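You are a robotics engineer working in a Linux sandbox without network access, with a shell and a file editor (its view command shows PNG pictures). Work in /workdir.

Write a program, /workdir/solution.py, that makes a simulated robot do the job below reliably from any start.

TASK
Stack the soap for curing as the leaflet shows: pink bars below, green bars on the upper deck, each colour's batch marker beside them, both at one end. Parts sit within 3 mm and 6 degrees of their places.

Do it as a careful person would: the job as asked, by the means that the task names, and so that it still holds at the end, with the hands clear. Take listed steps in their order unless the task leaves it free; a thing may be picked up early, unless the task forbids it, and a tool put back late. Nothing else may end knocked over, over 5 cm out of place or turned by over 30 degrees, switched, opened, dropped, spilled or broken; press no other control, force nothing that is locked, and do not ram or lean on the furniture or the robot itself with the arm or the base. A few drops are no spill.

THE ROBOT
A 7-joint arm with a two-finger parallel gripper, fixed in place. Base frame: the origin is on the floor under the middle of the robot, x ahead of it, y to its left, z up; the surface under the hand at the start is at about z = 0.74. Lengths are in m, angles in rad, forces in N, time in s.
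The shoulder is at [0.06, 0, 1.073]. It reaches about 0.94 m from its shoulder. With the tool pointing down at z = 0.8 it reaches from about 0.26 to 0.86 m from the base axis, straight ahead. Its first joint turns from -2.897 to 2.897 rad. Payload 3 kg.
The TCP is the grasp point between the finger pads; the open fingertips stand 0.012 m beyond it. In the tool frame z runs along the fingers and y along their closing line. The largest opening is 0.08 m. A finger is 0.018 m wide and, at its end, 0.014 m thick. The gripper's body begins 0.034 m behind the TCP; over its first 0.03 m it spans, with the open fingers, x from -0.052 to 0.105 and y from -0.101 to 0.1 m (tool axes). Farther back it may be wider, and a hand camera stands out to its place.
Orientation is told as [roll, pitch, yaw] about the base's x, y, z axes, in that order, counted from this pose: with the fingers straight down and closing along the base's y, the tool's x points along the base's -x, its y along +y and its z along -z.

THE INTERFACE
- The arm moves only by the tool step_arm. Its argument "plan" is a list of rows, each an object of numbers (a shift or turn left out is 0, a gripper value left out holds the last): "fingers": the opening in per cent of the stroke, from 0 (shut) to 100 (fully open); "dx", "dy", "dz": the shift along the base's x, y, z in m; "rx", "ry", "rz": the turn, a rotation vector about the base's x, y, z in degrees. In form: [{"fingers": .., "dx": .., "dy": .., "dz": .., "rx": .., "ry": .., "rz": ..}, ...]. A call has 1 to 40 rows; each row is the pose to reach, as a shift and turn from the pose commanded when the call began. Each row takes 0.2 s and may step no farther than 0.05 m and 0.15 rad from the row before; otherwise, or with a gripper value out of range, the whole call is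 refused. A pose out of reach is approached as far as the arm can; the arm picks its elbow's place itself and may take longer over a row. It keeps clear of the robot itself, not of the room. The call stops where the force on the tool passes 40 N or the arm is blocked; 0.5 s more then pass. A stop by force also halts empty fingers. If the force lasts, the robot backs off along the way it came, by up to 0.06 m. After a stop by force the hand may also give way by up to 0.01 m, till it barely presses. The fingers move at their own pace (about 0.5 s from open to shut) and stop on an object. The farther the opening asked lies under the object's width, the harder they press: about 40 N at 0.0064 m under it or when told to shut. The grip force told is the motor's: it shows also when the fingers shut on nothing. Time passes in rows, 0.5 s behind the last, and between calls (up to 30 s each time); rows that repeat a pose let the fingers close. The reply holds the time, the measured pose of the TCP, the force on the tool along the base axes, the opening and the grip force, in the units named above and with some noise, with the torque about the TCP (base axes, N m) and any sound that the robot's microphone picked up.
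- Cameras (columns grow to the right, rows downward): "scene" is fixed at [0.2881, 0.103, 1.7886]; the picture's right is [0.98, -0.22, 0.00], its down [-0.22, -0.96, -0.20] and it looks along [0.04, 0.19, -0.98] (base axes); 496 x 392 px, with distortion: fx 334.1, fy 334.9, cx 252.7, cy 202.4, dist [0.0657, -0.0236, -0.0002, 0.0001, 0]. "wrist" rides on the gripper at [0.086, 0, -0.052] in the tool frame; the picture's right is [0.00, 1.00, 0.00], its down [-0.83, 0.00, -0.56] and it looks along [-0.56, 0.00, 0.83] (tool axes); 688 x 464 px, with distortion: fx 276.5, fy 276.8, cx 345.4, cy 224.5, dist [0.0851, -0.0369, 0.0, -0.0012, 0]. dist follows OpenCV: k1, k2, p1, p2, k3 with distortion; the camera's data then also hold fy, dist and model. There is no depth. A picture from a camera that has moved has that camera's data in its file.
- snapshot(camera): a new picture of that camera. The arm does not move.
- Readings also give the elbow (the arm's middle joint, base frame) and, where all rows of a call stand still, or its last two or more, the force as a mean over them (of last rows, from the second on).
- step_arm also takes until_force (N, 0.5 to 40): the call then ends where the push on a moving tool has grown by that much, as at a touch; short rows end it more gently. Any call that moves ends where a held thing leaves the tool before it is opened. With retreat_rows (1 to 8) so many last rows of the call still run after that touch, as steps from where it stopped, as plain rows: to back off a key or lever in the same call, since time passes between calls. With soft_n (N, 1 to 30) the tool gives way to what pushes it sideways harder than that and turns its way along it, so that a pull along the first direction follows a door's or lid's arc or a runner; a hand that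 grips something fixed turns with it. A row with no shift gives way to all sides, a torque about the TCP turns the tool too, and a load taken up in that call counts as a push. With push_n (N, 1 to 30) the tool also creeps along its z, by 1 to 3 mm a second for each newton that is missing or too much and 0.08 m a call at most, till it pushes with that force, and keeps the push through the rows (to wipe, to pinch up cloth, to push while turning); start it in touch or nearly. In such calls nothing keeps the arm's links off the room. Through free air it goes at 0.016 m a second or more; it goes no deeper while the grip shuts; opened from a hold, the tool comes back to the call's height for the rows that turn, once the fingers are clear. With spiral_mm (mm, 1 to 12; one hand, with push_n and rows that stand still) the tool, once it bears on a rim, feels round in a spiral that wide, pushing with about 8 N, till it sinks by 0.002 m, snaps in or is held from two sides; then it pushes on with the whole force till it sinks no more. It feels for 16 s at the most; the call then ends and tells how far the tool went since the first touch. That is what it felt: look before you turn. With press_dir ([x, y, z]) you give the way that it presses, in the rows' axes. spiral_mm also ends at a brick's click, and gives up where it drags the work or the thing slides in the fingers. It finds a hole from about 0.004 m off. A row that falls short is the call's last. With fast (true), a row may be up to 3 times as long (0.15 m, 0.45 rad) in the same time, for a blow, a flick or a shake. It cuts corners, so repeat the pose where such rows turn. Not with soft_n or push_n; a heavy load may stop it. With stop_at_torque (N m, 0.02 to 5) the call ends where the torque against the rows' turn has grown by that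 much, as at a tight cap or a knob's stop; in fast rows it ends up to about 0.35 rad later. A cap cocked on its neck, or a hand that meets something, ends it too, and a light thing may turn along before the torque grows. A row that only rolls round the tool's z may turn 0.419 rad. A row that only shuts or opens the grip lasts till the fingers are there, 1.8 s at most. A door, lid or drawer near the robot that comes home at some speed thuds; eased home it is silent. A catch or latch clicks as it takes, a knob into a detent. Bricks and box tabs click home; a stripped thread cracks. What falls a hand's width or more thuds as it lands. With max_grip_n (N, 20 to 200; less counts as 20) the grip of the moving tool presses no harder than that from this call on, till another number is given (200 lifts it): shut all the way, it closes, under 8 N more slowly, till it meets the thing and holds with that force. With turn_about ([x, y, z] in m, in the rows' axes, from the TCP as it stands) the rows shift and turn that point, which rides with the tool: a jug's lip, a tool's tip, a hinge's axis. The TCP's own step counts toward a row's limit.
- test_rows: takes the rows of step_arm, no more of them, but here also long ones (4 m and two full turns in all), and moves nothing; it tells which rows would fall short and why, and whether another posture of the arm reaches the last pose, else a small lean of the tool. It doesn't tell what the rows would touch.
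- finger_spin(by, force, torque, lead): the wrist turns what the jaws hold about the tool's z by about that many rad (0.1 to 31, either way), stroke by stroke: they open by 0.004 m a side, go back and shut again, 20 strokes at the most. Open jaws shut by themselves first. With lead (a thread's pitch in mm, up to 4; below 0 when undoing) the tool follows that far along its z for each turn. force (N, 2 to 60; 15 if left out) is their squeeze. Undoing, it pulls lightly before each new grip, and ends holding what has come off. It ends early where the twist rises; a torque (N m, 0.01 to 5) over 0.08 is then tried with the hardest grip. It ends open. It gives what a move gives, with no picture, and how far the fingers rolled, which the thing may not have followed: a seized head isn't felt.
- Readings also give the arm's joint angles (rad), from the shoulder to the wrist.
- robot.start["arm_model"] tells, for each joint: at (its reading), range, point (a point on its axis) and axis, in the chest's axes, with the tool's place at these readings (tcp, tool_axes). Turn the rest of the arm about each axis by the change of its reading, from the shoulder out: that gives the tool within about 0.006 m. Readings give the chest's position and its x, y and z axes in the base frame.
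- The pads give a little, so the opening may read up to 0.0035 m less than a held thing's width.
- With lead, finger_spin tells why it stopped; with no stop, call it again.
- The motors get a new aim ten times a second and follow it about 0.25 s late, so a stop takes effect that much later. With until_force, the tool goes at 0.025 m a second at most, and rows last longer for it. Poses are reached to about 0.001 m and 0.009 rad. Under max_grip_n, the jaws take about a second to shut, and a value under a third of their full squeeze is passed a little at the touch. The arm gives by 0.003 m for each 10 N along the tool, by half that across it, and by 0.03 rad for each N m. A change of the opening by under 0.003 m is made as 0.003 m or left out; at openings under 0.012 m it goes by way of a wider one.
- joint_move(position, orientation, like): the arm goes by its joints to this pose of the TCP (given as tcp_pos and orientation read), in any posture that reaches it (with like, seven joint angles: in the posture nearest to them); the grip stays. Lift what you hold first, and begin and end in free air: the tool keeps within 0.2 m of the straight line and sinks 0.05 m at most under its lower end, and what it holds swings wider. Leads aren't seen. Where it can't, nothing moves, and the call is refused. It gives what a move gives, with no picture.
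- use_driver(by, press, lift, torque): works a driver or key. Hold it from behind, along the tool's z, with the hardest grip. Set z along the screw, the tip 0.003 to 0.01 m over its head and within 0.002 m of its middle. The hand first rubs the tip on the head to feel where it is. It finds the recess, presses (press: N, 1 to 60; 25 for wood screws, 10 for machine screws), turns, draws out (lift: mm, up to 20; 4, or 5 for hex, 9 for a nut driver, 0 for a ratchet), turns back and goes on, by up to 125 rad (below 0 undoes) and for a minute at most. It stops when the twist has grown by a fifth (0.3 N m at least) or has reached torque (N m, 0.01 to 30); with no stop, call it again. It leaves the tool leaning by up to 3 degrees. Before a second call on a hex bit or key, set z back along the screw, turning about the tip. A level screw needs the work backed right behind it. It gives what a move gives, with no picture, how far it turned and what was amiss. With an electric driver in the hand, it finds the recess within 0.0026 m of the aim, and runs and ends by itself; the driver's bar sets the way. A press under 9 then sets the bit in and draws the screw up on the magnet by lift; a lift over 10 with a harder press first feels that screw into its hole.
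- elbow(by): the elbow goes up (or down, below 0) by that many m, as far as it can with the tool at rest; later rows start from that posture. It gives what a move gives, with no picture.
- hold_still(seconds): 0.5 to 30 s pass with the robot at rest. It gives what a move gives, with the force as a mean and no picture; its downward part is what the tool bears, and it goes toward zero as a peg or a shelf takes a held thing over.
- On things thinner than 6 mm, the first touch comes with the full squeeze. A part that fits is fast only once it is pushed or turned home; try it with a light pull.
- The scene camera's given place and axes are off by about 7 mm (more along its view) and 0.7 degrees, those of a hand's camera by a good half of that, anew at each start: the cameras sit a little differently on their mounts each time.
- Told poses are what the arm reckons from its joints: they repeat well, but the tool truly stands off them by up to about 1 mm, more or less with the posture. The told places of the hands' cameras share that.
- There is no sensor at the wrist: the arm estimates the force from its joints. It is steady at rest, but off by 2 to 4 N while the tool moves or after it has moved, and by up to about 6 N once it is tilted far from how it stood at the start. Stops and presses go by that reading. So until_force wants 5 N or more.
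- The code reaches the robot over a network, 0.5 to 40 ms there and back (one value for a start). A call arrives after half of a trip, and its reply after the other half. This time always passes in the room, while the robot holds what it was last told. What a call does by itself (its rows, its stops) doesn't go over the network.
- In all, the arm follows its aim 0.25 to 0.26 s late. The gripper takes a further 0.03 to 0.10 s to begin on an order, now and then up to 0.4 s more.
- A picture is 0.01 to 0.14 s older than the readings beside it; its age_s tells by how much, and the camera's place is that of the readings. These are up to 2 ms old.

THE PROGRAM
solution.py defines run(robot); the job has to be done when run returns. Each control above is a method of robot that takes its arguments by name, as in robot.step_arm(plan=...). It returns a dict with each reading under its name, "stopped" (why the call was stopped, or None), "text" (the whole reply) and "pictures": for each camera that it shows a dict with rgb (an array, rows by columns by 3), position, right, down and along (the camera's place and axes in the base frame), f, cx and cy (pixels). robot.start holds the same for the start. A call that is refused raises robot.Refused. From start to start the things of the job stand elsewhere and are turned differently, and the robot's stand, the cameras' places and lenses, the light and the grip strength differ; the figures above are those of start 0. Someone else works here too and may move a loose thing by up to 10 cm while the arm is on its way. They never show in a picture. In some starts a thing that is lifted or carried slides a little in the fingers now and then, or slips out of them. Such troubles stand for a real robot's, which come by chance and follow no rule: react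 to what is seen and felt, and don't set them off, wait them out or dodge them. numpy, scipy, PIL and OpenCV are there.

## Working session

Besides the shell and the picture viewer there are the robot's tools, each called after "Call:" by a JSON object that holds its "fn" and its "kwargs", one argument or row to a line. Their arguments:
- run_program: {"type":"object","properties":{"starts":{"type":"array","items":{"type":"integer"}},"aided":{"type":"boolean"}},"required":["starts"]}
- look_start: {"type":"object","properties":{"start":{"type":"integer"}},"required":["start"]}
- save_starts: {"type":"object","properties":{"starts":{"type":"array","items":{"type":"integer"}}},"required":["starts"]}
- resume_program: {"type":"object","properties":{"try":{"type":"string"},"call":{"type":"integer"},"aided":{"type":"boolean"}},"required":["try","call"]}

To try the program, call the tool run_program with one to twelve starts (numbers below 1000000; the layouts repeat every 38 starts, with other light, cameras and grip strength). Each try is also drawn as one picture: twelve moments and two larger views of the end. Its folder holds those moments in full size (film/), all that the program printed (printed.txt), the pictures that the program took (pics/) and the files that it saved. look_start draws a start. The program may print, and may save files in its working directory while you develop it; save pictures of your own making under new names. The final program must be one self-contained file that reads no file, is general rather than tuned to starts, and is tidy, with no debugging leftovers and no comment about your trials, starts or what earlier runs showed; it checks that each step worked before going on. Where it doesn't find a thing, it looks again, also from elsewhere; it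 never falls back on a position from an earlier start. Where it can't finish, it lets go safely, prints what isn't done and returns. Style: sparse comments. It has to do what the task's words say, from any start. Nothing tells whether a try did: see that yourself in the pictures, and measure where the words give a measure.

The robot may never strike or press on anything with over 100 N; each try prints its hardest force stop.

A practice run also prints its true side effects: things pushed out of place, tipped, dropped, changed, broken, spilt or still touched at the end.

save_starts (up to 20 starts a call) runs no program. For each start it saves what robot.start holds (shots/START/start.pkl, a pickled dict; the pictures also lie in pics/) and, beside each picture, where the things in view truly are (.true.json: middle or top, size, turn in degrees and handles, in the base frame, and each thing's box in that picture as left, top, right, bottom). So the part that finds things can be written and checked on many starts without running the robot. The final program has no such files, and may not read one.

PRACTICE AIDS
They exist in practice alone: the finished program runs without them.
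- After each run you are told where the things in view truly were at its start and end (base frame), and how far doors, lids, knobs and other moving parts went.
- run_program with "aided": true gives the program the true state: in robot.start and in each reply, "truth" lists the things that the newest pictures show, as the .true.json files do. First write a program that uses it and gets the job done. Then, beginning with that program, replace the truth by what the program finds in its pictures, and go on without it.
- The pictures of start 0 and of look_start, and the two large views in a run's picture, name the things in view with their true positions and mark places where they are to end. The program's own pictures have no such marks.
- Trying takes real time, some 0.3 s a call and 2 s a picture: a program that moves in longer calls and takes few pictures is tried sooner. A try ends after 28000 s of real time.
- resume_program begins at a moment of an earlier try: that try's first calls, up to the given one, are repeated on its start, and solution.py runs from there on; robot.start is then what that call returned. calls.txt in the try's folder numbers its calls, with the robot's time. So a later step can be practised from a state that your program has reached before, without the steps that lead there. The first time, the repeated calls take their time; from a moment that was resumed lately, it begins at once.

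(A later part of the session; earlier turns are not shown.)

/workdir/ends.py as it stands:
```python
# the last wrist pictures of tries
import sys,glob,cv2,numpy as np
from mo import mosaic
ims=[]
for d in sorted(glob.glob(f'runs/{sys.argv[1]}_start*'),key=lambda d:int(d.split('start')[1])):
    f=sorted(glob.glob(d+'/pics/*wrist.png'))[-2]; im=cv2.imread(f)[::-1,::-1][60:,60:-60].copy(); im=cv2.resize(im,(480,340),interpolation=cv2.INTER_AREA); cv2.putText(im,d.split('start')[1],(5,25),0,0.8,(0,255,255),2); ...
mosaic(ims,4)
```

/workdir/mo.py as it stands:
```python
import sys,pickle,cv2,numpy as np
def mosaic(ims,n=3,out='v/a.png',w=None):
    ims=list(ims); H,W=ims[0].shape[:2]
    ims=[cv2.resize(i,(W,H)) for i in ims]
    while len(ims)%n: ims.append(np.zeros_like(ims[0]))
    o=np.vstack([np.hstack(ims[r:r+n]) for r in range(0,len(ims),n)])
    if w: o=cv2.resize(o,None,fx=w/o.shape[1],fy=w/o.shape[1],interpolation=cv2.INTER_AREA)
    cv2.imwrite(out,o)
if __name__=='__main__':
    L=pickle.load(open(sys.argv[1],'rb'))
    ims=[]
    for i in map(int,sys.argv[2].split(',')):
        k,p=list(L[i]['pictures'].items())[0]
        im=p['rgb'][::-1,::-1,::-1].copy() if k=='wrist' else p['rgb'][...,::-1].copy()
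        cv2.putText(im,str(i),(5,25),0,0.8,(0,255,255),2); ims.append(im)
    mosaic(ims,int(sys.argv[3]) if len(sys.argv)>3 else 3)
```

Call:
{"fn": "run_program", "kwargs": {
  "starts": [32,33,34,35,36,37,410,411,418,419,420,421]
}}

```text
start 32: the program ran to its end; ended at 904 s after 503 calls; force stops 0; side effects: none; picture: runs/044_start32/film.png
truly, at the start (base frame, m): rack base middle [0.421, 0.448, 0.754], turned -46.0 degrees; upper deck middle [0.33, 0.321, 0.749], turned -45.0 degrees; rack post middle [0.33, 0.658, 0.804], turned 45.0 degrees; rack post middle [0.296, 0.692, 0.804], turned 45.0 degrees; rack post middle [0.651, 0.337, 0.804], turned 45.0 degrees; rack post middle [0.685, 0.303, 0.804], turned 45.0 degrees; pink soap bar middle [0.171, 0.456, 0.773], turned -142.0 degrees; pink soap bar middle [0.092, 0.591, 0.773], turned 167.0 degrees; pink soap bar middle [0.49, 0.105, 0.773], turned 50.0 degrees; pink soap bar middle [0.197, 0.632, 0.773], turned 42.0 degrees; pink soap bar middle [0.542, 0.283, 0.773], turned 46.0 degrees; pink soap bar middle [0.644, 0.178, 0.773], turned 46.0 degrees; pink batch marker middle [0.352, 0.786, 0.765], turned -88.0 degrees; green soap bar middle [0.135, 0.504, 0.773], turned 50.0 degrees; green soap bar middle [0.527, 0.185, 0.773], turned 141.0 degrees; green soap bar middle [0.566, 0.076, 0.773], turned 56.0 degrees
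truly, at the end (base frame, m): rack base middle [0.421, 0.448, 0.754], turned -46.0 degrees; upper deck middle [0.421, 0.447, 0.872], turned -46.0 degrees; rack post middle [0.34, 0.587, 0.815], turned 17.0 degrees; rack post middle [0.283, 0.532, 0.815], turned 36.0 degrees; rack post middle [0.502, 0.307, 0.815], turned 63.0 degrees; pink soap bar middle [0.47, 0.398, 0.793], turned -136.0 degrees; pink soap bar middle [0.374, 0.497, 0.793], turned 45.0 degrees; pink soap bar middle [0.437, 0.431, 0.793], turned 45.0 degrees; pink soap bar middle [0.341, 0.53, 0.793], turned 45.0 degrees; pink soap bar middle [0.502, 0.364, 0.793], turned 44.0 degrees; pink soap bar middle [0.405, 0.464, 0.793], turned 44.0 degrees; green soap bar middle [0.439, 0.43, 0.906], turned 44.0 degrees; green soap bar middle [0.502, 0.363, 0.906], turned -136.0 degrees; green soap bar middle [0.469, 0.398, 0.906], turned 44.0 degrees; green soap bar middle [0.341, 0.529, 0.906], turned 44.0 degrees; green soap bar middle [0.373, 0.495, 0.906], turned 44.0 degrees
Setback: the green bar slipped out.
Setback: the green bar slipped out.
Setback: the green bar slipped out.
Setback: the green bar slipped out.
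The stack is complete.

start 33: the program ran to its end; ended at 940 s after 501 calls; force stops 0; side effects: none; picture: runs/044_start33/film.png
truly, at the start (base frame, m): rack base middle [0.431, 0.425, 0.754], turned -52.0 degrees; upper deck middle [0.312, 0.313, 0.749], turned -49.0 degrees; rack post middle [0.33, 0.658, 0.804], turned 45.0 degrees; rack post middle [0.296, 0.692, 0.804], turned 45.0 degrees; rack post middle [0.651, 0.337, 0.804], turned 45.0 degrees; rack post middle [0.685, 0.303, 0.804], turned 45.0 degrees; pink soap bar middle [0.156, 0.449, 0.773], turned 45.0 degrees; pink soap bar middle [0.071, 0.554, 0.773], turned 20.0 degrees; pink soap bar middle [0.503, 0.119, 0.773], turned 45.0 degrees; pink soap bar middle [0.214, 0.615, 0.773], turned 46.0 degrees; pink soap bar middle [0.567, 0.249, 0.773], turned 45.0 degrees; pink soap bar middle [0.646, 0.201, 0.773], turned 43.0 degrees; pink batch marker middle [0.317, 0.792, 0.765], turned -169.0 degrees; green soap bar middle [0.131, 0.522, 0.773], turned 46.0 degrees; green soap bar middle [0.465, 0.163, 0.773], turned 56.0 degrees; green soap bar middle [0.563, 0.111, 0.773], turned 44.0 degrees
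truly, at the end (base frame, m): rack base middle [0.431, 0.425, 0.754], turned -52.0 degrees; upper deck middle [0.432, 0.425, 0.872], turned -52.0 degrees; rack post middle [0.367, 0.573, 0.815], turned 23.0 degrees; rack post middle [0.304, 0.525, 0.815], turned 34.0 degrees; rack post middle [0.495, 0.276, 0.815], turned 58.0 degrees; pink soap bar middle [0.502, 0.333, 0.793], turned 38.0 degrees; pink soap bar middle [0.447, 0.407, 0.793], turned 37.0 degrees; pink soap bar middle [0.473, 0.37, 0.793], turned 38.0 degrees; pink soap bar middle [0.389, 0.479, 0.793], turned 36.0 degrees; pink soap bar middle [0.418, 0.444, 0.793], turned 38.0 degrees; pink soap bar middle [0.362, 0.517, 0.793], turned 37.0 degrees; green soap bar middle [0.389, 0.481, 0.906], turned 38.0 degrees; green soap bar middle [0.447, 0.406, 0.906], turned 38.0 degrees; green soap bar middle [0.473, 0.371, 0.906], turned -143.0 degrees; green soap bar middle [0.361, 0.516, 0.906], turned 38.0 degrees; green soap bar middle [0.418, 0.444, 0.906], turned 38.0 degrees
Setback: the pink bar slipped out.
Setback: the green bar slipped out.
Setback: something new is in the way.
The stack is complete.

start 34: the program ran to its end; ended at 571 s after 334 calls; force stops 0; side effects: none; picture: runs/044_start34/film.png
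truly, at the start (base frame, m): rack base middle [0.537, -0.037, 0.754], turned -94.0 degrees; upper deck middle [0.381, -0.04, 0.749], turned -94.0 degrees; rack post middle [0.599, 0.182, 0.804], turned 0.0 degrees; rack post middle [0.599, 0.23, 0.804], turned 0.0 degrees; rack post middle [0.599, -0.272, 0.804], turned 0.0 degrees; rack post middle [0.599, -0.32, 0.804], turned 0.0 degrees; pink soap bar middle [0.326, 0.172, 0.773], turned 2.0 degrees; pink soap bar middle [0.341, 0.308, 0.773], turned -169.0 degrees; pink soap bar middle [0.351, -0.306, 0.773], turned -176.0 degrees; pink soap bar middle [0.487, 0.229, 0.773], turned -2.0 degrees; pink soap bar middle [0.507, -0.267, 0.773], turned -14.0 degrees; pink soap bar middle [0.482, -0.401, 0.773], turned 6.0 degrees; pink batch marker middle [0.605, 0.314, 0.765], turned 136.0 degrees; green soap bar middle [0.341, 0.251, 0.773], turned 3.0 degrees; green soap bar middle [0.396, -0.256, 0.773], turned -4.0 degrees; green soap bar middle [0.356, -0.389, 0.773], turned -100.0 degrees
truly, at the end (base frame, m): rack base middle [0.537, -0.037, 0.754], turned -94.0 degrees; upper deck middle [0.537, -0.037, 0.872], turned -94.0 degrees; rack post middle [0.588, 0.116, 0.815], turned -7.0 degrees; rack post middle [0.509, 0.122, 0.815], turned -6.0 degrees; rack post middle [0.486, -0.191, 0.815], turned -10.0 degrees; pink soap bar middle [0.536, -0.061, 0.793], turned -3.0 degrees; pink soap bar middle [0.539, -0.015, 0.793], turned 176.0 degrees; pink soap bar middle [0.541, 0.031, 0.793], turned 176.0 degrees; pink soap bar middle [0.545, 0.078, 0.793], turned -4.0 degrees; pink soap bar middle [0.529, -0.153, 0.793], turned -4.0 degrees; pink soap bar middle [0.532, -0.106, 0.793], turned -4.0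 degrees; green soap bar middle [0.54, -0.015, 0.906], turned -4.0 degrees; green soap bar middle [0.53, -0.154, 0.906], turned -4.0 degrees; green soap bar middle [0.531, -0.107, 0.906], turned -4.0 degrees; green soap bar middle [0.545, 0.077, 0.906], turned -4.0 degrees; green soap bar middle [0.543, 0.031, 0.906], turned 178.0 degrees
Setback: the green bar slipped out.
The stack is complete.

start 35: the program ran to its end; ended at 850 s after 482 calls; force stops 0; side effects: cs mint3 on the floor; picture: runs/044_start35/film.png
truly, at the start (base frame, m): rack base middle [0.573, 0.052, 0.754], turned -91.0 degrees; upper deck middle [0.404, 0.063, 0.749], turned -96.0 degrees; rack post middle [0.649, 0.282, 0.804], turned 0.0 degrees; rack post middle [0.649, 0.33, 0.804], turned 0.0 degrees; rack post middle [0.649, -0.172, 0.804], turned 0.0 degrees; rack post middle [0.649, -0.22, 0.804], turned 0.0 degrees; pink soap bar middle [0.395, 0.272, 0.773], turned -6.0 degrees; pink soap bar middle [0.405, 0.403, 0.773], turned 163.0 degrees; pink soap bar middle [0.418, -0.21, 0.773], turned 1.0 degrees; pink soap bar middle [0.544, 0.337, 0.773], turned 0.0 degrees; pink soap bar middle [0.541, -0.158, 0.773], turned -4.0 degrees; pink soap bar middle [0.535, -0.295, 0.773], turned -150.0 degrees; pink batch marker middle [0.617, 0.429, 0.748], turned 44.0 degrees; green soap bar middle [0.39, 0.344, 0.773], turned 1.0 degrees; green soap bar middle [0.397, -0.158, 0.773], turned 13.0 degrees; green soap bar middle [0.378, -0.266, 0.773], turned 1.0 degrees
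truly, at the end (base frame, m): rack base middle [0.573, 0.052, 0.754], turned -91.0 degrees; upper deck middle [0.573, 0.052, 0.872], turned -91.0 degrees; rack post middle [0.615, 0.208, 0.815], turned -30.0 degrees; rack post middle [0.535, 0.21, 0.815], turned -2.0 degrees; rack post middle [0.53, -0.105, 0.815], turned 26.0 degrees; pink soap bar middle [0.572, 0.028, 0.793], turned -1.0 degrees; pink soap bar middle [0.573, 0.075, 0.793], turned 179.0 degrees; pink soap bar middle [0.572, -0.018, 0.793], turned -1.0 degrees; pink soap bar middle [0.575, 0.167, 0.793], turned -1.0 degrees; pink soap bar middle [0.57, -0.065, 0.793], turned -1.0 degrees; pink soap bar middle [0.574, 0.12, 0.793], turned 179.0 degrees; green soap bar middle [0.575, 0.123, 0.906], turned -1.0 degrees; green soap bar middle [0.573, 0.029, 0.906], turned 1.0 degrees; green soap bar middle [0.571, -0.017, 0.906], turned -1.0 degrees; green soap bar middle [0.572, 0.076, 0.906], turned -1.0 degrees; green soap bar middle [0.57, -0.065, 0.906], turned 179.0 degrees
Setback: the pink bar slipped out.
Setback: the green bar slipped out.
Setback: the green bar slipped out.
Stopped: can't find the green bar. Not done: 1 x green bar.

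start 36: the program ran to its end; ended at 771 s after 413 calls; force stops 0; side effects: none; picture: runs/044_start36/film.png
truly, at the start (base frame, m): rack base middle [0.541, 0.475, 0.754], turned -43.0 degrees; upper deck middle [0.415, 0.358, 0.749], turned -43.0 degrees; rack post middle [0.401, 0.658, 0.804], turned 45.0 degrees; rack post middle [0.367, 0.692, 0.804], turned 45.0 degrees; rack post middle [0.722, 0.337, 0.804], turned 45.0 degrees; rack post middle [0.756, 0.303, 0.804], turned 45.0 degrees; pink soap bar middle [0.246, 0.493, 0.773], turned 56.0 degrees; pink soap bar middle [0.126, 0.555, 0.773], turned 44.0 degrees; pink soap bar middle [0.566, 0.091, 0.773], turned 41.0 degrees; pink soap bar middle [0.301, 0.628, 0.773], turned 51.0 degrees; pink soap bar middle [0.611, 0.236, 0.773], turned 53.0 degrees; pink soap bar middle [0.742, 0.197, 0.773], turned 35.0 degrees; pink batch marker middle [0.401, 0.793, 0.765], turned -33.0 degrees; green soap bar middle [0.204, 0.53, 0.773], turned 37.0 degrees; green soap bar middle [0.537, 0.141, 0.773], turned 34.0 degrees; green soap bar middle [0.632, 0.076, 0.773], turned 46.0 degrees
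truly, at the end (base frame, m): rack base middle [0.541, 0.475, 0.754], turned -43.0 degrees; upper deck middle [0.541, 0.475, 0.872], turned -43.0 degrees; rack post middle [0.453, 0.611, 0.815], turned 35.0 degrees; rack post middle [0.399, 0.552, 0.815], turned -8.0 degrees; rack post middle [0.63, 0.339, 0.815], turned 32.0 degrees; pink soap bar middle [0.524, 0.491, 0.793], turned 47.0 degrees; pink soap bar middle [0.49, 0.522, 0.793], turned 49.0 degrees; pink soap bar middle [0.456, 0.553, 0.793], turned 47.0 degrees; pink soap bar middle [0.591, 0.429, 0.793], turned 47.0 degrees; pink soap bar middle [0.624, 0.396, 0.793], turned 47.0 degrees; pink soap bar middle [0.559, 0.46, 0.793], turned 49.0 degrees; green soap bar middle [0.491, 0.522, 0.906], turned 48.0 degrees; green soap bar middle [0.626, 0.397, 0.906], turned 47.0 degrees; green soap bar middle [0.592, 0.428, 0.906], turned 47.0 degrees; green soap bar middle [0.524, 0.491, 0.906], turned 47.0 degrees; green soap bar middle [0.558, 0.461, 0.906], turned 48.0 degrees
Setback: the pink marker has turned in the fingers.
Setback: the pink marker has turned in the fingers.
Setback: the pink marker has turned in the fingers.
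Setback: the pink marker has turned in the fingers.
Setback: the green marker has turned in the fingers.
The stack is complete.

start 37: the program ran to its end; ended at 642 s after 383 calls; force stops 0; side effects: none; picture: runs/044_start37/film.png
truly, at the start (base frame, m): rack base middle [0.551, 0.401, 0.754], turned -50.0 degrees; upper deck middle [0.438, 0.307, 0.749], turned -44.0 degrees; rack post middle [0.436, 0.623, 0.804], turned 45.0 degrees; rack post middle [0.402, 0.657, 0.804], turned 45.0 degrees; rack post middle [0.757, 0.302, 0.804], turned 45.0 degrees; rack post middle [0.791, 0.268, 0.804], turned 45.0 degrees; pink soap bar middle [0.24, 0.376, 0.773], turned 140.0 degrees; pink soap bar middle [0.216, 0.572, 0.773], turned -45.0 degrees; pink soap bar middle [0.629, 0.099, 0.773], turned 39.0 degrees; pink soap bar middle [0.321, 0.576, 0.773], turned 43.0 degrees; pink soap bar middle [0.704, 0.243, 0.773], turned -136.0 degrees; pink soap bar middle [0.778, 0.158, 0.773], turned 34.0 degrees; pink batch marker middle [0.308, 0.67, 0.765], turned 98.0 degrees; green soap bar middle [0.25, 0.475, 0.773], turned 40.0 degrees; green soap bar middle [0.581, 0.14, 0.773], turned 54.0 degrees; green soap bar middle [0.663, 0.045, 0.773], turned 66.0 degrees
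truly, at the end (base frame, m): rack base middle [0.551, 0.401, 0.754], turned -50.0 degrees; upper deck middle [0.552, 0.401, 0.872], turned -50.0 degrees; rack post middle [0.482, 0.547, 0.815], turned -11.0 degrees; rack post middle [0.42, 0.496, 0.815], turned 27.0 degrees; rack post middle [0.621, 0.254, 0.815], turned 47.0 degrees; pink soap bar middle [0.627, 0.312, 0.793], turned 40.0 degrees; pink soap bar middle [0.568, 0.382, 0.793], turned -140.0 degrees; pink soap bar middle [0.596, 0.347, 0.793], turned 40.0 degrees; pink soap bar middle [0.478, 0.489, 0.793], turned 40.0 degrees; pink soap bar middle [0.537, 0.418, 0.793], turned -140.0 degrees; pink soap bar middle [0.508, 0.454, 0.793], turned 41.0 degrees; green soap bar middle [0.568, 0.382, 0.906], turned 40.0 degrees; green soap bar middle [0.627, 0.311, 0.906], turned 40.0 degrees; green soap bar middle [0.597, 0.347, 0.906], turned 40.0 degrees; green soap bar middle [0.479, 0.489, 0.906], turned 40.0 degrees; green soap bar middle [0.538, 0.419, 0.906], turned 40.0 degrees
The stack is complete.

start 410: the program ran to its end; ended at 533 s after 311 calls; force stops 0; side effects: none; picture: runs/044_start410/film.png
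truly, at the start (base frame, m): rack base middle [0.401, 0.48, 0.754], turned -41.0 degrees; upper deck middle [0.293, 0.374, 0.749], turned -43.0 degrees; rack post middle [0.295, 0.694, 0.804], turned 45.0 degrees; rack post middle [0.261, 0.728, 0.804], turned 45.0 degrees; rack post middle [0.616, 0.373, 0.804], turned 45.0 degrees; rack post middle [0.65, 0.339, 0.804], turned 45.0 degrees; pink soap bar middle [0.123, 0.505, 0.773], turned 31.0 degrees; pink soap bar middle [0.032, 0.581, 0.773], turned 32.0 degrees; pink soap bar middle [0.401, 0.146, 0.773], turned 129.0 degrees; pink soap bar middle [0.171, 0.651, 0.773], turned -134.0 degrees; pink soap bar middle [0.551, 0.313, 0.773], turned 48.0 degrees; pink soap bar middle [0.626, 0.209, 0.773], turned 47.0 degrees; pink batch marker middle [0.316, 0.76, 0.765], turned -48.0 degrees; green soap bar middle [0.096, 0.565, 0.773], turned 50.0 degrees; green soap bar middle [0.459, 0.236, 0.773], turned 53.0 degrees; green soap bar middle [0.525, 0.146, 0.773], turned -10.0 degrees
truly, at the end (base frame, m): rack base middle [0.401, 0.48, 0.754], turned -41.0 degrees; upper deck middle [0.401, 0.48, 0.872], turned -41.0 degrees; rack post middle [0.308, 0.612, 0.815], turned 64.0 degrees; rack post middle [0.256, 0.552, 0.815], turned 39.0 degrees; rack post middle [0.493, 0.347, 0.815], turned 62.0 degrees; pink soap bar middle [0.349, 0.524, 0.793], turned 49.0 degrees; pink soap bar middle [0.313, 0.555, 0.793], turned 50.0 degrees; pink soap bar middle [0.42, 0.464, 0.793], turned -131.0 degrees; pink soap bar middle [0.383, 0.495, 0.793], turned -130.0 degrees; pink soap bar middle [0.489, 0.404, 0.793], turned 50.0 degrees; pink soap bar middle [0.453, 0.435, 0.793], turned 49.0 degrees; green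 soap bar middle [0.349, 0.523, 0.906], turned 49.0 degrees; green soap bar middle [0.489, 0.404, 0.906], turned 49.0 degrees; green soap bar middle [0.453, 0.435, 0.906], turned 50.0 degrees; green soap bar middle [0.314, 0.555, 0.906], turned -131.0 degrees; green soap bar middle [0.383, 0.495, 0.906], turned 50.0 degrees
The stack is complete.

start 411: the program ran to its end; ended at 771 s after 426 calls; force stops 0; side effects: none; picture: runs/044_start411/film.png
truly, at the start (base frame, m): rack base middle [0.461, 0.452, 0.754], turned -50.0 degrees; upper deck middle [0.324, 0.311, 0.749], turned -45.0 degrees; rack post middle [0.33, 0.658, 0.804], turned 45.0 degrees; rack post middle [0.296, 0.692, 0.804], turned 45.0 degrees; rack post middle [0.651, 0.337, 0.804], turned 45.0 degrees; rack post middle [0.685, 0.303, 0.804], turned 45.0 degrees; pink soap bar middle [0.174, 0.489, 0.773], turned 53.0 degrees; pink soap bar middle [0.08, 0.563, 0.773], turned -147.0 degrees; pink soap bar middle [0.53, 0.143, 0.773], turned 56.0 degrees; pink soap bar middle [0.208, 0.602, 0.773], turned 39.0 degrees; pink soap bar middle [0.569, 0.267, 0.773], turned 44.0 degrees; pink soap bar middle [0.656, 0.154, 0.773], turned 45.0 degrees; pink batch marker middle [0.226, 0.716, 0.765], turned 69.0 degrees; green soap bar middle [0.12, 0.53, 0.773], turned 45.0 degrees; green soap bar middle [0.478, 0.179, 0.773], turned 45.0 degrees; green soap bar middle [0.564, 0.079, 0.773], turned 50.0 degrees
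truly, at the end (base frame, m): rack base middle [0.461, 0.452, 0.754], turned -50.0 degrees; upper deck middle [0.461, 0.452, 0.872], turned -49.0 degrees; rack post middle [0.39, 0.597, 0.815], turned 9.0 degrees; rack post middle [0.329, 0.545, 0.815], turned 54.0 degrees; rack post middle [0.533, 0.306, 0.815], turned 56.0 degrees; pink soap bar middle [0.476, 0.434, 0.793], turned 42.0 degrees; pink soap bar middle [0.445, 0.469, 0.793], turned -140.0 degrees; pink soap bar middle [0.416, 0.504, 0.793], turned 39.0 degrees; pink soap bar middle [0.508, 0.401, 0.793], turned 39.0 degrees; pink soap bar middle [0.386, 0.54, 0.793], turned 41.0 degrees; pink soap bar middle [0.535, 0.363, 0.793], turned 41.0 degrees; green soap bar middle [0.415, 0.503, 0.906], turned 42.0 degrees; green soap bar middle [0.476, 0.432, 0.906], turned 41.0 degrees; green soap bar middle [0.505, 0.399, 0.906], turned 41.0 degrees; green soap bar middle [0.386, 0.54, 0.906], turned 41.0 degrees; green soap bar middle [0.446, 0.469, 0.906], turned 41.0 degrees
Setback: the pink bar slipped out.
Setback: the green bar slipped out.
Setback: the green bar slipped out.
The stack is complete.

start 418: the program ran to its end; ended at 905 s after 485 calls; force stops 0; side effects: none; picture: runs/044_start418/film.png
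truly, at the start (base frame, m): rack base middle [0.413, 0.42, 0.754], turned -45.0 degrees; upper deck middle [0.31, 0.322, 0.749], turned -41.0 degrees; rack post middle [0.295, 0.623, 0.804], turned 45.0 degrees; rack post middle [0.261, 0.657, 0.804], turned 45.0 degrees; rack post middle [0.616, 0.302, 0.804], turned 45.0 degrees; rack post middle [0.65, 0.268, 0.804], turned 45.0 degrees; pink soap bar middle [0.132, 0.448, 0.773], turned -132.0 degrees; pink soap bar middle [0.052, 0.541, 0.773], turned 48.0 degrees; pink soap bar middle [0.458, 0.086, 0.773], turned -134.0 degrees; pink soap bar middle [0.178, 0.574, 0.773], turned 41.0 degrees; pink soap bar middle [0.516, 0.221, 0.773], turned 32.0 degrees; pink soap bar middle [0.608, 0.125, 0.773], turned 34.0 degrees; pink batch marker middle [0.214, 0.64, 0.748], turned 0.0 degrees; green soap bar middle [0.086, 0.487, 0.773], turned 42.0 degrees; green soap bar middle [0.416, 0.113, 0.773], turned 41.0 degrees; green soap bar middle [0.527, 0.044, 0.773], turned 92.0 degrees
truly, at the end (base frame, m): rack base middle [0.413, 0.42, 0.754], turned -45.0 degrees; upper deck middle [0.413, 0.42, 0.872], turned -45.0 degrees; rack post middle [0.33, 0.559, 0.815], turned 32.0 degrees; rack post middle [0.273, 0.503, 0.815], turned 59.0 degrees; rack post middle [0.496, 0.281, 0.815], turned 66.0 degrees; pink soap bar middle [0.462, 0.371, 0.793], turned -135.0 degrees; pink soap bar middle [0.365, 0.468, 0.793], turned 45.0 degrees; pink soap bar middle [0.332, 0.501, 0.793], turned -135.0 degrees; pink soap bar middle [0.396, 0.436, 0.793], turned 45.0 degrees; pink soap bar middle [0.495, 0.337, 0.793], turned 46.0 degrees; pink soap bar middle [0.43, 0.404, 0.793], turned 44.0 degrees; green soap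 bar middle [0.396, 0.437, 0.906], turned 45.0 degrees; green soap bar middle [0.43, 0.404, 0.906], turned 47.0 degrees; green soap bar middle [0.461, 0.371, 0.906], turned 45.0 degrees; green soap bar middle [0.365, 0.469, 0.906], turned -133.0 degrees; green soap bar middle [0.495, 0.337, 0.906], turned 45.0 degrees
Setback: the hand met something on its way down to the pink marker.
Setback: the hand met something on its way down to the pink marker.
Setback: the green bar slipped out.
The stack is complete.

start 419: the program ran to its end; ended at 506 s after 300 calls; force stops 0; side effects: none; picture: runs/044_start419/film.png
truly, at the start (base frame, m): rack base middle [0.493, 0.373, 0.754], turned -50.0 degrees; upper deck middle [0.383, 0.249, 0.749], turned -42.0 degrees; rack post middle [0.366, 0.552, 0.804], turned 45.0 degrees; rack post middle [0.332, 0.586, 0.804], turned 45.0 degrees; rack post middle [0.687, 0.231, 0.804], turned 45.0 degrees; rack post middle [0.721, 0.197, 0.804], turned 45.0 degrees; pink soap bar middle [0.181, 0.359, 0.773], turned -136.0 degrees; pink soap bar middle [0.117, 0.481, 0.773], turned 47.0 degrees; pink soap bar middle [0.543, 0.02, 0.773], turned 47.0 degrees; pink soap bar middle [0.247, 0.503, 0.773], turned 47.0 degrees; pink soap bar middle [0.616, 0.172, 0.773], turned 46.0 degrees; pink soap bar middle [0.685, 0.051, 0.773], turned 38.0 degrees; pink batch marker middle [0.37, 0.671, 0.765], turned -16.0 degrees; green soap bar middle [0.138, 0.407, 0.773], turned 49.0 degrees; green soap bar middle [0.492, 0.059, 0.773], turned 44.0 degrees; green soap bar middle [0.59, -0.031, 0.773], turned 26.0 degrees
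truly, at the end (base frame, m): rack base middle [0.493, 0.373, 0.754], turned -50.0 degrees; upper deck middle [0.493, 0.373, 0.872], turned -51.0 degrees; rack post middle [0.424, 0.52, 0.815], turned 24.0 degrees; rack post middle [0.362, 0.469, 0.815], turned 25.0 degrees; rack post middle [0.561, 0.226, 0.815], turned 32.0 degrees; pink soap bar middle [0.45, 0.426, 0.793], turned -141.0 degrees; pink soap bar middle [0.478, 0.391, 0.793], turned 39.0 degrees; pink soap bar middle [0.537, 0.319, 0.793], turned 39.0 degrees; pink soap bar middle [0.42, 0.462, 0.793], turned 39.0 degrees; pink soap bar middle [0.567, 0.283, 0.793], turned 40.0 degrees; pink soap bar middle [0.508, 0.354, 0.793], turned 40.0 degrees; green soap bar middle [0.479, 0.391, 0.906], turned 40.0 degrees; green soap bar middle [0.509, 0.354, 0.906], turned 39.0 degrees; green soap bar middle [0.536, 0.319, 0.906], turned 40.0 degrees; green soap bar middle [0.42, 0.461, 0.906], turned 40.0 degrees; green soap bar middle [0.451, 0.426, 0.906], turned 40.0 degrees
The stack is complete.

start 420: the program ran to its end; ended at 460 s after 275 calls; force stops 0; side effects: none; picture: runs/044_start420/film.png
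truly, at the start (base frame, m): rack base middle [0.511, 0.44, 0.754], turned -49.0 degrees; upper deck middle [0.37, 0.309, 0.749], turned -43.0 degrees; rack post middle [0.366, 0.623, 0.804], turned 45.0 degrees; rack post middle [0.332, 0.657, 0.804], turned 45.0 degrees; rack post middle [0.687, 0.302, 0.804], turned 45.0 degrees; rack post middle [0.721, 0.268, 0.804], turned 45.0 degrees; pink soap bar middle [0.21, 0.446, 0.773], turned 47.0 degrees; pink soap bar middle [0.092, 0.519, 0.773], turned 25.0 degrees; pink soap bar middle [0.556, 0.104, 0.773], turned 46.0 degrees; pink soap bar middle [0.242, 0.566, 0.773], turned 50.0 degrees; pink soap bar middle [0.602, 0.227, 0.773], turned 36.0 degrees; pink soap bar middle [0.701, 0.173, 0.773], turned 42.0 degrees; pink batch marker middle [0.393, 0.701, 0.765], turned 131.0 degrees; green soap bar middle [0.166, 0.487, 0.773], turned 40.0 degrees; green soap bar middle [0.487, 0.125, 0.773], turned 31.0 degrees; green soap bar middle [0.612, 0.07, 0.773], turned -109.0 degrees
truly, at the end (base frame, m): rack base middle [0.511, 0.44, 0.754], turned -49.0 degrees; upper deck middle [0.511, 0.439, 0.872], turned -48.0 degrees; rack post middle [0.437, 0.584, 0.815], turned 31.0 degrees; rack post middle [0.378, 0.531, 0.815], turned 52.0 degrees; rack post middle [0.645, 0.348, 0.815], turned 85.0 degrees; rack post middle [0.584, 0.295, 0.815], turned 89.0 degrees; pink soap bar middle [0.557, 0.388, 0.793], turned 41.0 degrees; pink soap bar middle [0.588, 0.353, 0.793], turned 42.0 degrees; pink soap bar middle [0.435, 0.527, 0.793], turned 41.0 degrees; pink soap bar middle [0.528, 0.422, 0.793], turned 42.0 degrees; pink soap bar middle [0.496, 0.457, 0.793], turned 41.0 degrees; pink soap bar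 middle [0.466, 0.491, 0.793], turned 43.0 degrees; pink batch marker middle [0.614, 0.322, 0.78], turned -140.0 degrees; green soap bar middle [0.495, 0.457, 0.906], turned 42.0 degrees; green soap bar middle [0.588, 0.352, 0.906], turned 42.0 degrees; green soap bar middle [0.556, 0.387, 0.906], turned -139.0 degrees
The stack is complete.

start 421: the program ran to its end; ended at 562 s after 334 calls; force stops 0; side effects: none; picture: runs/044_start421/film.png
truly, at the start (base frame, m): rack base middle [0.492, 0.443, 0.754], turned -45.0 degrees; upper deck middle [0.398, 0.318, 0.749], turned -44.0 degrees; rack post middle [0.401, 0.658, 0.804], turned 45.0 degrees; rack post middle [0.367, 0.692, 0.804], turned 45.0 degrees; rack post middle [0.722, 0.337, 0.804], turned 45.0 degrees; rack post middle [0.756, 0.303, 0.804], turned 45.0 degrees; pink soap bar middle [0.231, 0.458, 0.773], turned 49.0 degrees; pink soap bar middle [0.148, 0.564, 0.773], turned 13.0 degrees; pink soap bar middle [0.585, 0.136, 0.773], turned 36.0 degrees; pink soap bar middle [0.286, 0.599, 0.773], turned 45.0 degrees; pink soap bar middle [0.66, 0.282, 0.773], turned 41.0 degrees; pink soap bar middle [0.721, 0.168, 0.773], turned 47.0 degrees; pink batch marker middle [0.438, 0.773, 0.765], turned -67.0 degrees; green soap bar middle [0.179, 0.497, 0.773], turned 47.0 degrees; green soap bar middle [0.552, 0.172, 0.773], turned 46.0 degrees; green soap bar middle [0.624, 0.09, 0.773], turned 59.0 degrees
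truly, at the end (base frame, m): rack base middle [0.492, 0.443, 0.754], turned -45.0 degrees; upper deck middle [0.492, 0.443, 0.872], turned -46.0 degrees; rack post middle [0.411, 0.582, 0.815], turned 16.0 degrees; rack post middle [0.354, 0.526, 0.815], turned 23.0 degrees; rack post middle [0.574, 0.302, 0.815], turned 63.0 degrees; pink soap bar middle [0.509, 0.426, 0.793], turned 45.0 degrees; pink soap bar middle [0.444, 0.491, 0.793], turned 45.0 degrees; pink soap bar middle [0.476, 0.459, 0.793], turned 44.0 degrees; pink soap bar middle [0.54, 0.393, 0.793], turned 45.0 degrees; pink soap bar middle [0.573, 0.359, 0.793], turned 45.0 degrees; pink soap bar middle [0.412, 0.525, 0.793], turned 45.0 degrees; green soap bar middle [0.476, 0.459, 0.906], turned 45.0 degrees; green soap bar middle [0.574, 0.36, 0.906], turned 44.0 degrees; green soap bar middle [0.54, 0.393, 0.906], turned 44.0 degrees; green soap bar middle [0.412, 0.525, 0.906], turned 44.0 degrees; green soap bar middle [0.445, 0.491, 0.906], turned 44.0 degrees
Setback: the deck slipped out.
The stack is complete.
```

```bash
cd /workdir; export OMP_NUM_THREADS=1; cp solution.py solution_044.py; python ends.py 044; ls runs/044_start35 runs/044_start35/film; cat runs/044_start35/printed.txt; head -3 runs/044_start35/calls.txt | cut -c1-260; grep -n -i "left the tool\|thud" runs/044_start35/calls.txt | cut -c1-260
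```

```text
runs/044_start35:
calls.txt
film
film.png
pics
printed.txt
solution.py

runs/044_start35/film:
00_0s.png
01_26s.png
02_90s.png
03_114s.png
04_147s.png
05_209s.png
06_262s.png
07_366s.png
08_453s.png
09_567s.png
10_787s.png
11_850s.png
Setback: the pink bar slipped out.
Setback: the green bar slipped out.
Setback: the green bar slipped out.
Stopped: can't find the green bar. Not done: 1 x green bar.
1 1.3 s step_arm
2 2.4 s step_arm
3 2.4 s snapshot
```

View /workdir/v/a.png

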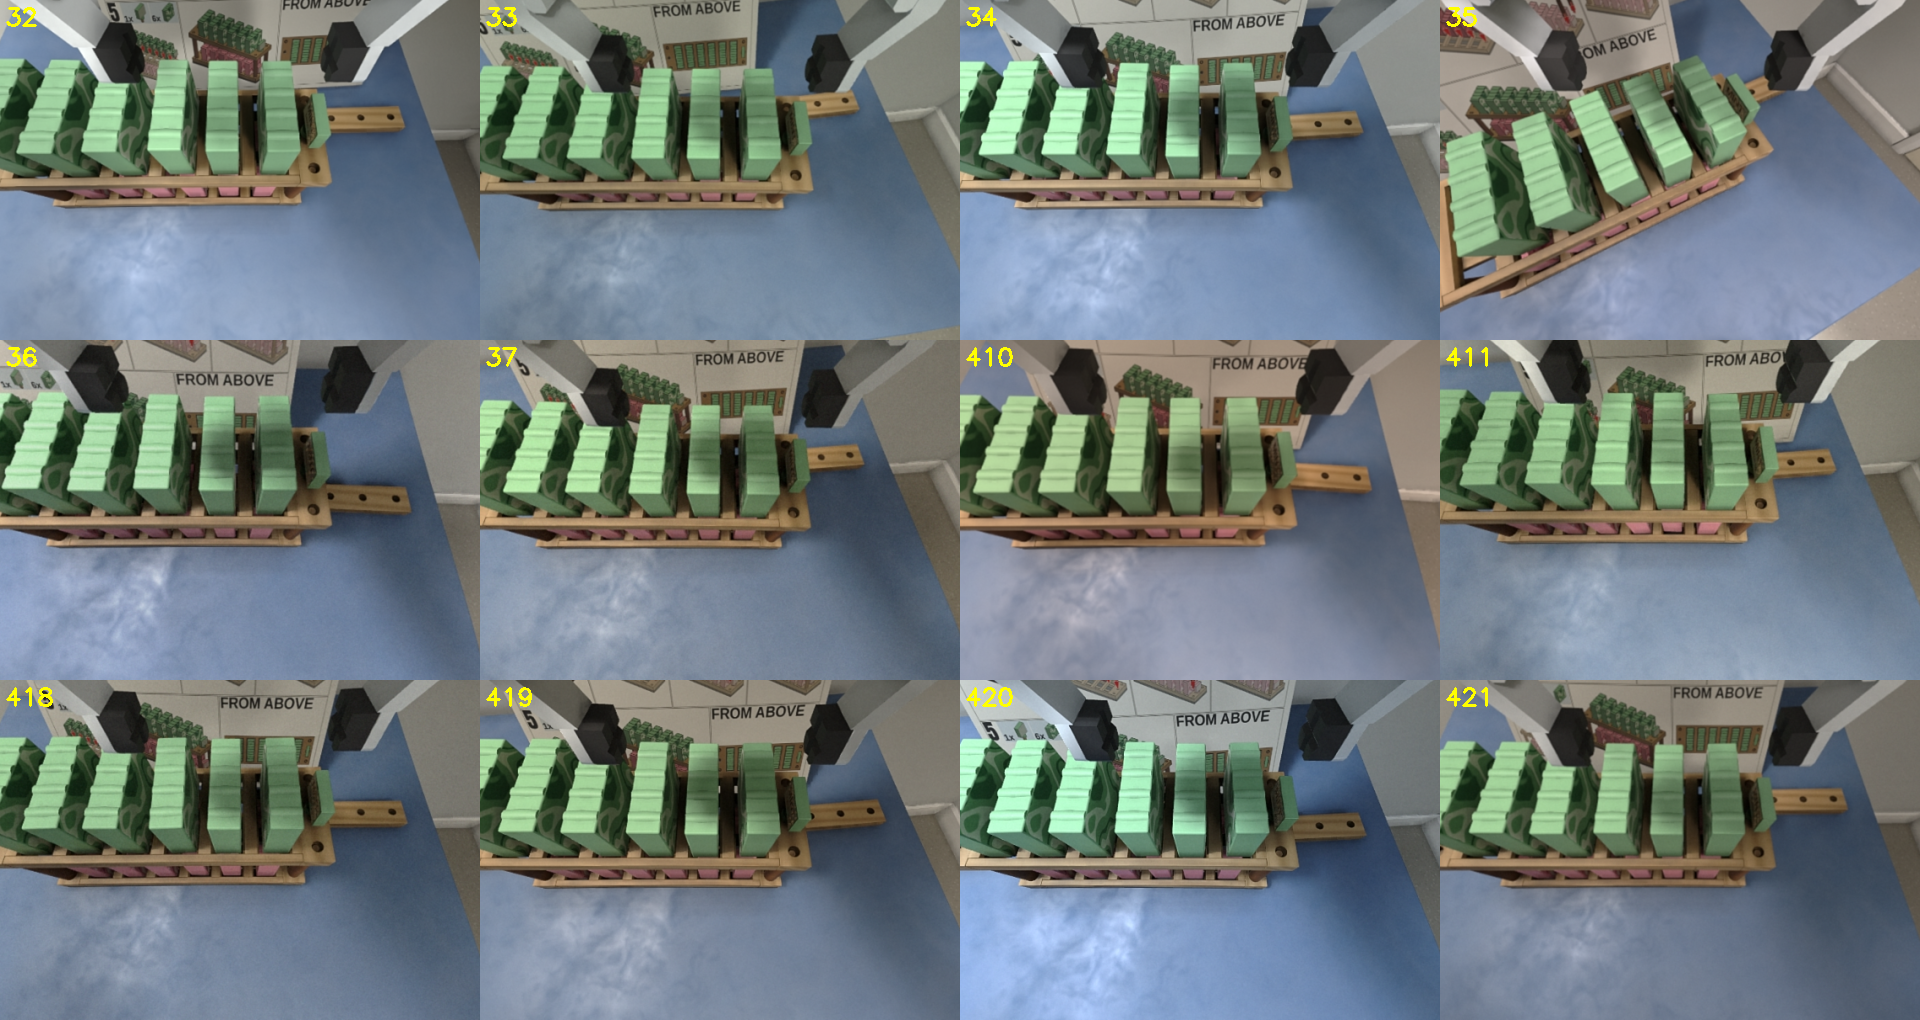

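View /workdir/runs/044_start35/film.png

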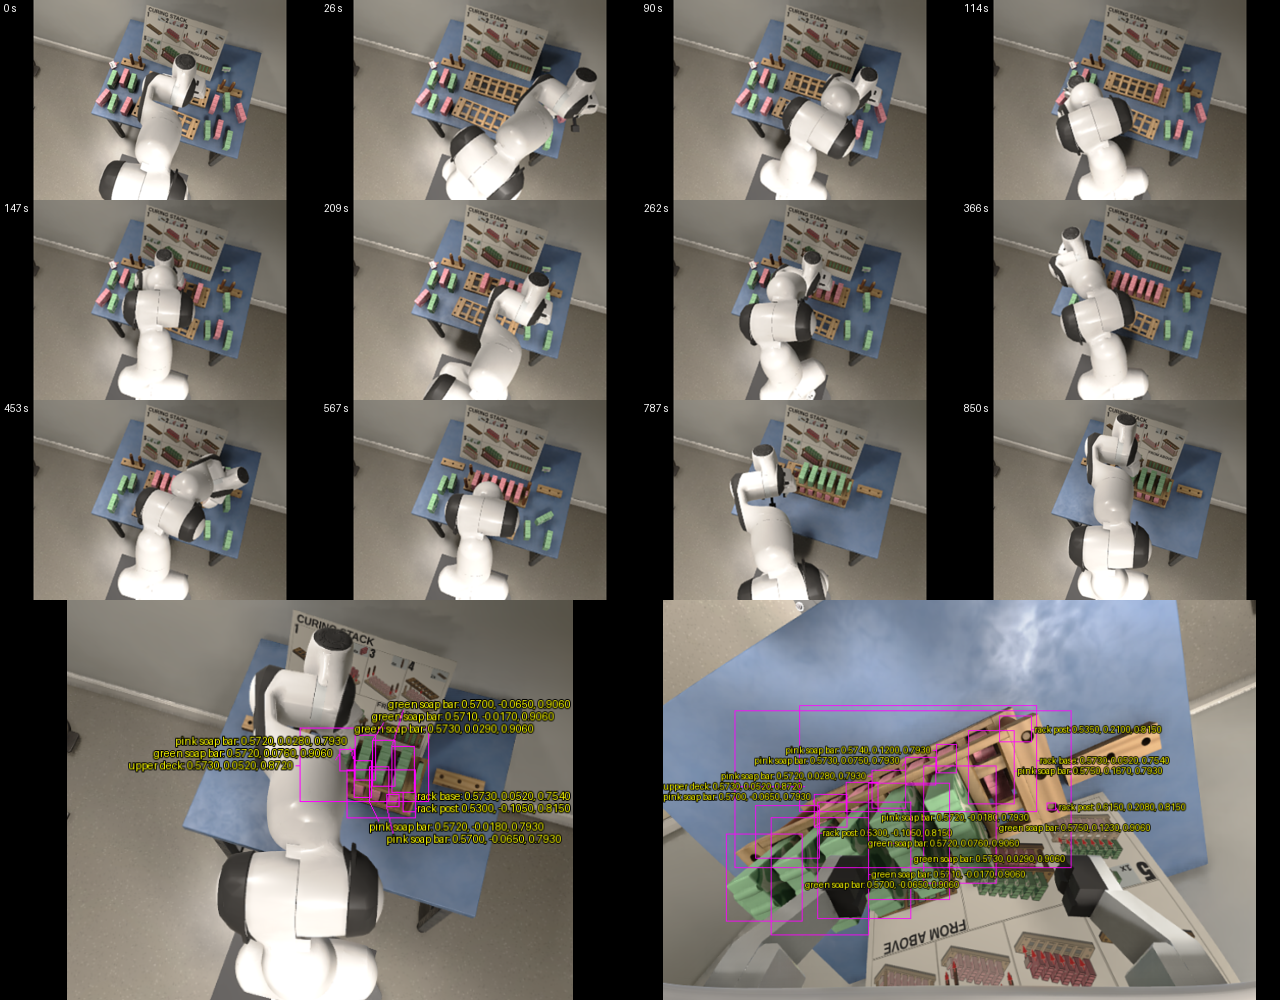

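```bash
cd /workdir && cmp solution.py solution_044.py && echo same && wc -l solution.py && grep -nE "open\(|pickle|truth|imwrite|\.save\(|np\.load|json" solution.py; grep -n "#" solution.py | head -80; grep -n "print(" solution.py
```

```text
same
2230 solution.py
32:# ---------------------------------------------------------------- poses
107:# ---------------------------------------------------------------- shapes
183:        # Where solids adjoin there is no edge.
229:# A rack's origin is the middle of its top; every other origin is the middle of the foot, with x across the thickness.
331:# ---------------------------------------------------------------- pictures
349:    # hue and half its width in degrees, and the saturations between which the likeness rises
368:        # Overexposure washes out both the colour and the cast.
457:# ---------------------------------------------------------------- finding the racks
501:    # The table shows through the deck, but not through the base.
556:# ---------------------------------------------------------------- fitting shapes to pictures
662:# The evidence per pixel of outline from which a pose in the hand is believed, and from which the search ends.
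700:        # Changes too small to tell are left out.
741:# ---------------------------------------------------------------- finding the other things
743:# Resting poses on the table, the handiest first, each with the height at which it is looked for.
844:    # Gaps, labels and glare within a patch of the colour belong to it.
972:# ---------------------------------------------------------------- the arm
974:FOLDED = 0.517  # the slack at which the elbow can bend no farther
1119:            # The commanded pose isn't told: it is tracked from the rows and, in free air, pulled toward the readings.
1157:# ---------------------------------------------------------------- clearance, grasps and routes
1173:# The tool's pose in the thing's frame and the room that the thing takes between the fingers, before and after they shut.
1251:        # Either end can become the top.
1316:        # The forearm bulges to one side.
1574:# ---------------------------------------------------------------- choosing the next move
1582:            # Every other slot comes first: without neighbours, a bar can be held farther down.
1769:# ---------------------------------------------------------------- the job
1773:# A spot to look at (from the middle of the base's foot), the way to face in degrees, and the camera's height over it.
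1779:# A bar sits in its slot, or rides with one end on a rail.
1781:# Where a thing is tried next when it misses its hole.
1798:    # -- looking
1857:        # A lost thing may lie on top of the others.
1988:    # -- moving
2096:        # A touch at speed would swivel a marker in the fingers.
2211:                print(f"Setback: {setback}.")
2227:        print("The stack is complete.")
2230:        print(f"Stopped: {error}. Not done: {job.undone()}.")
```

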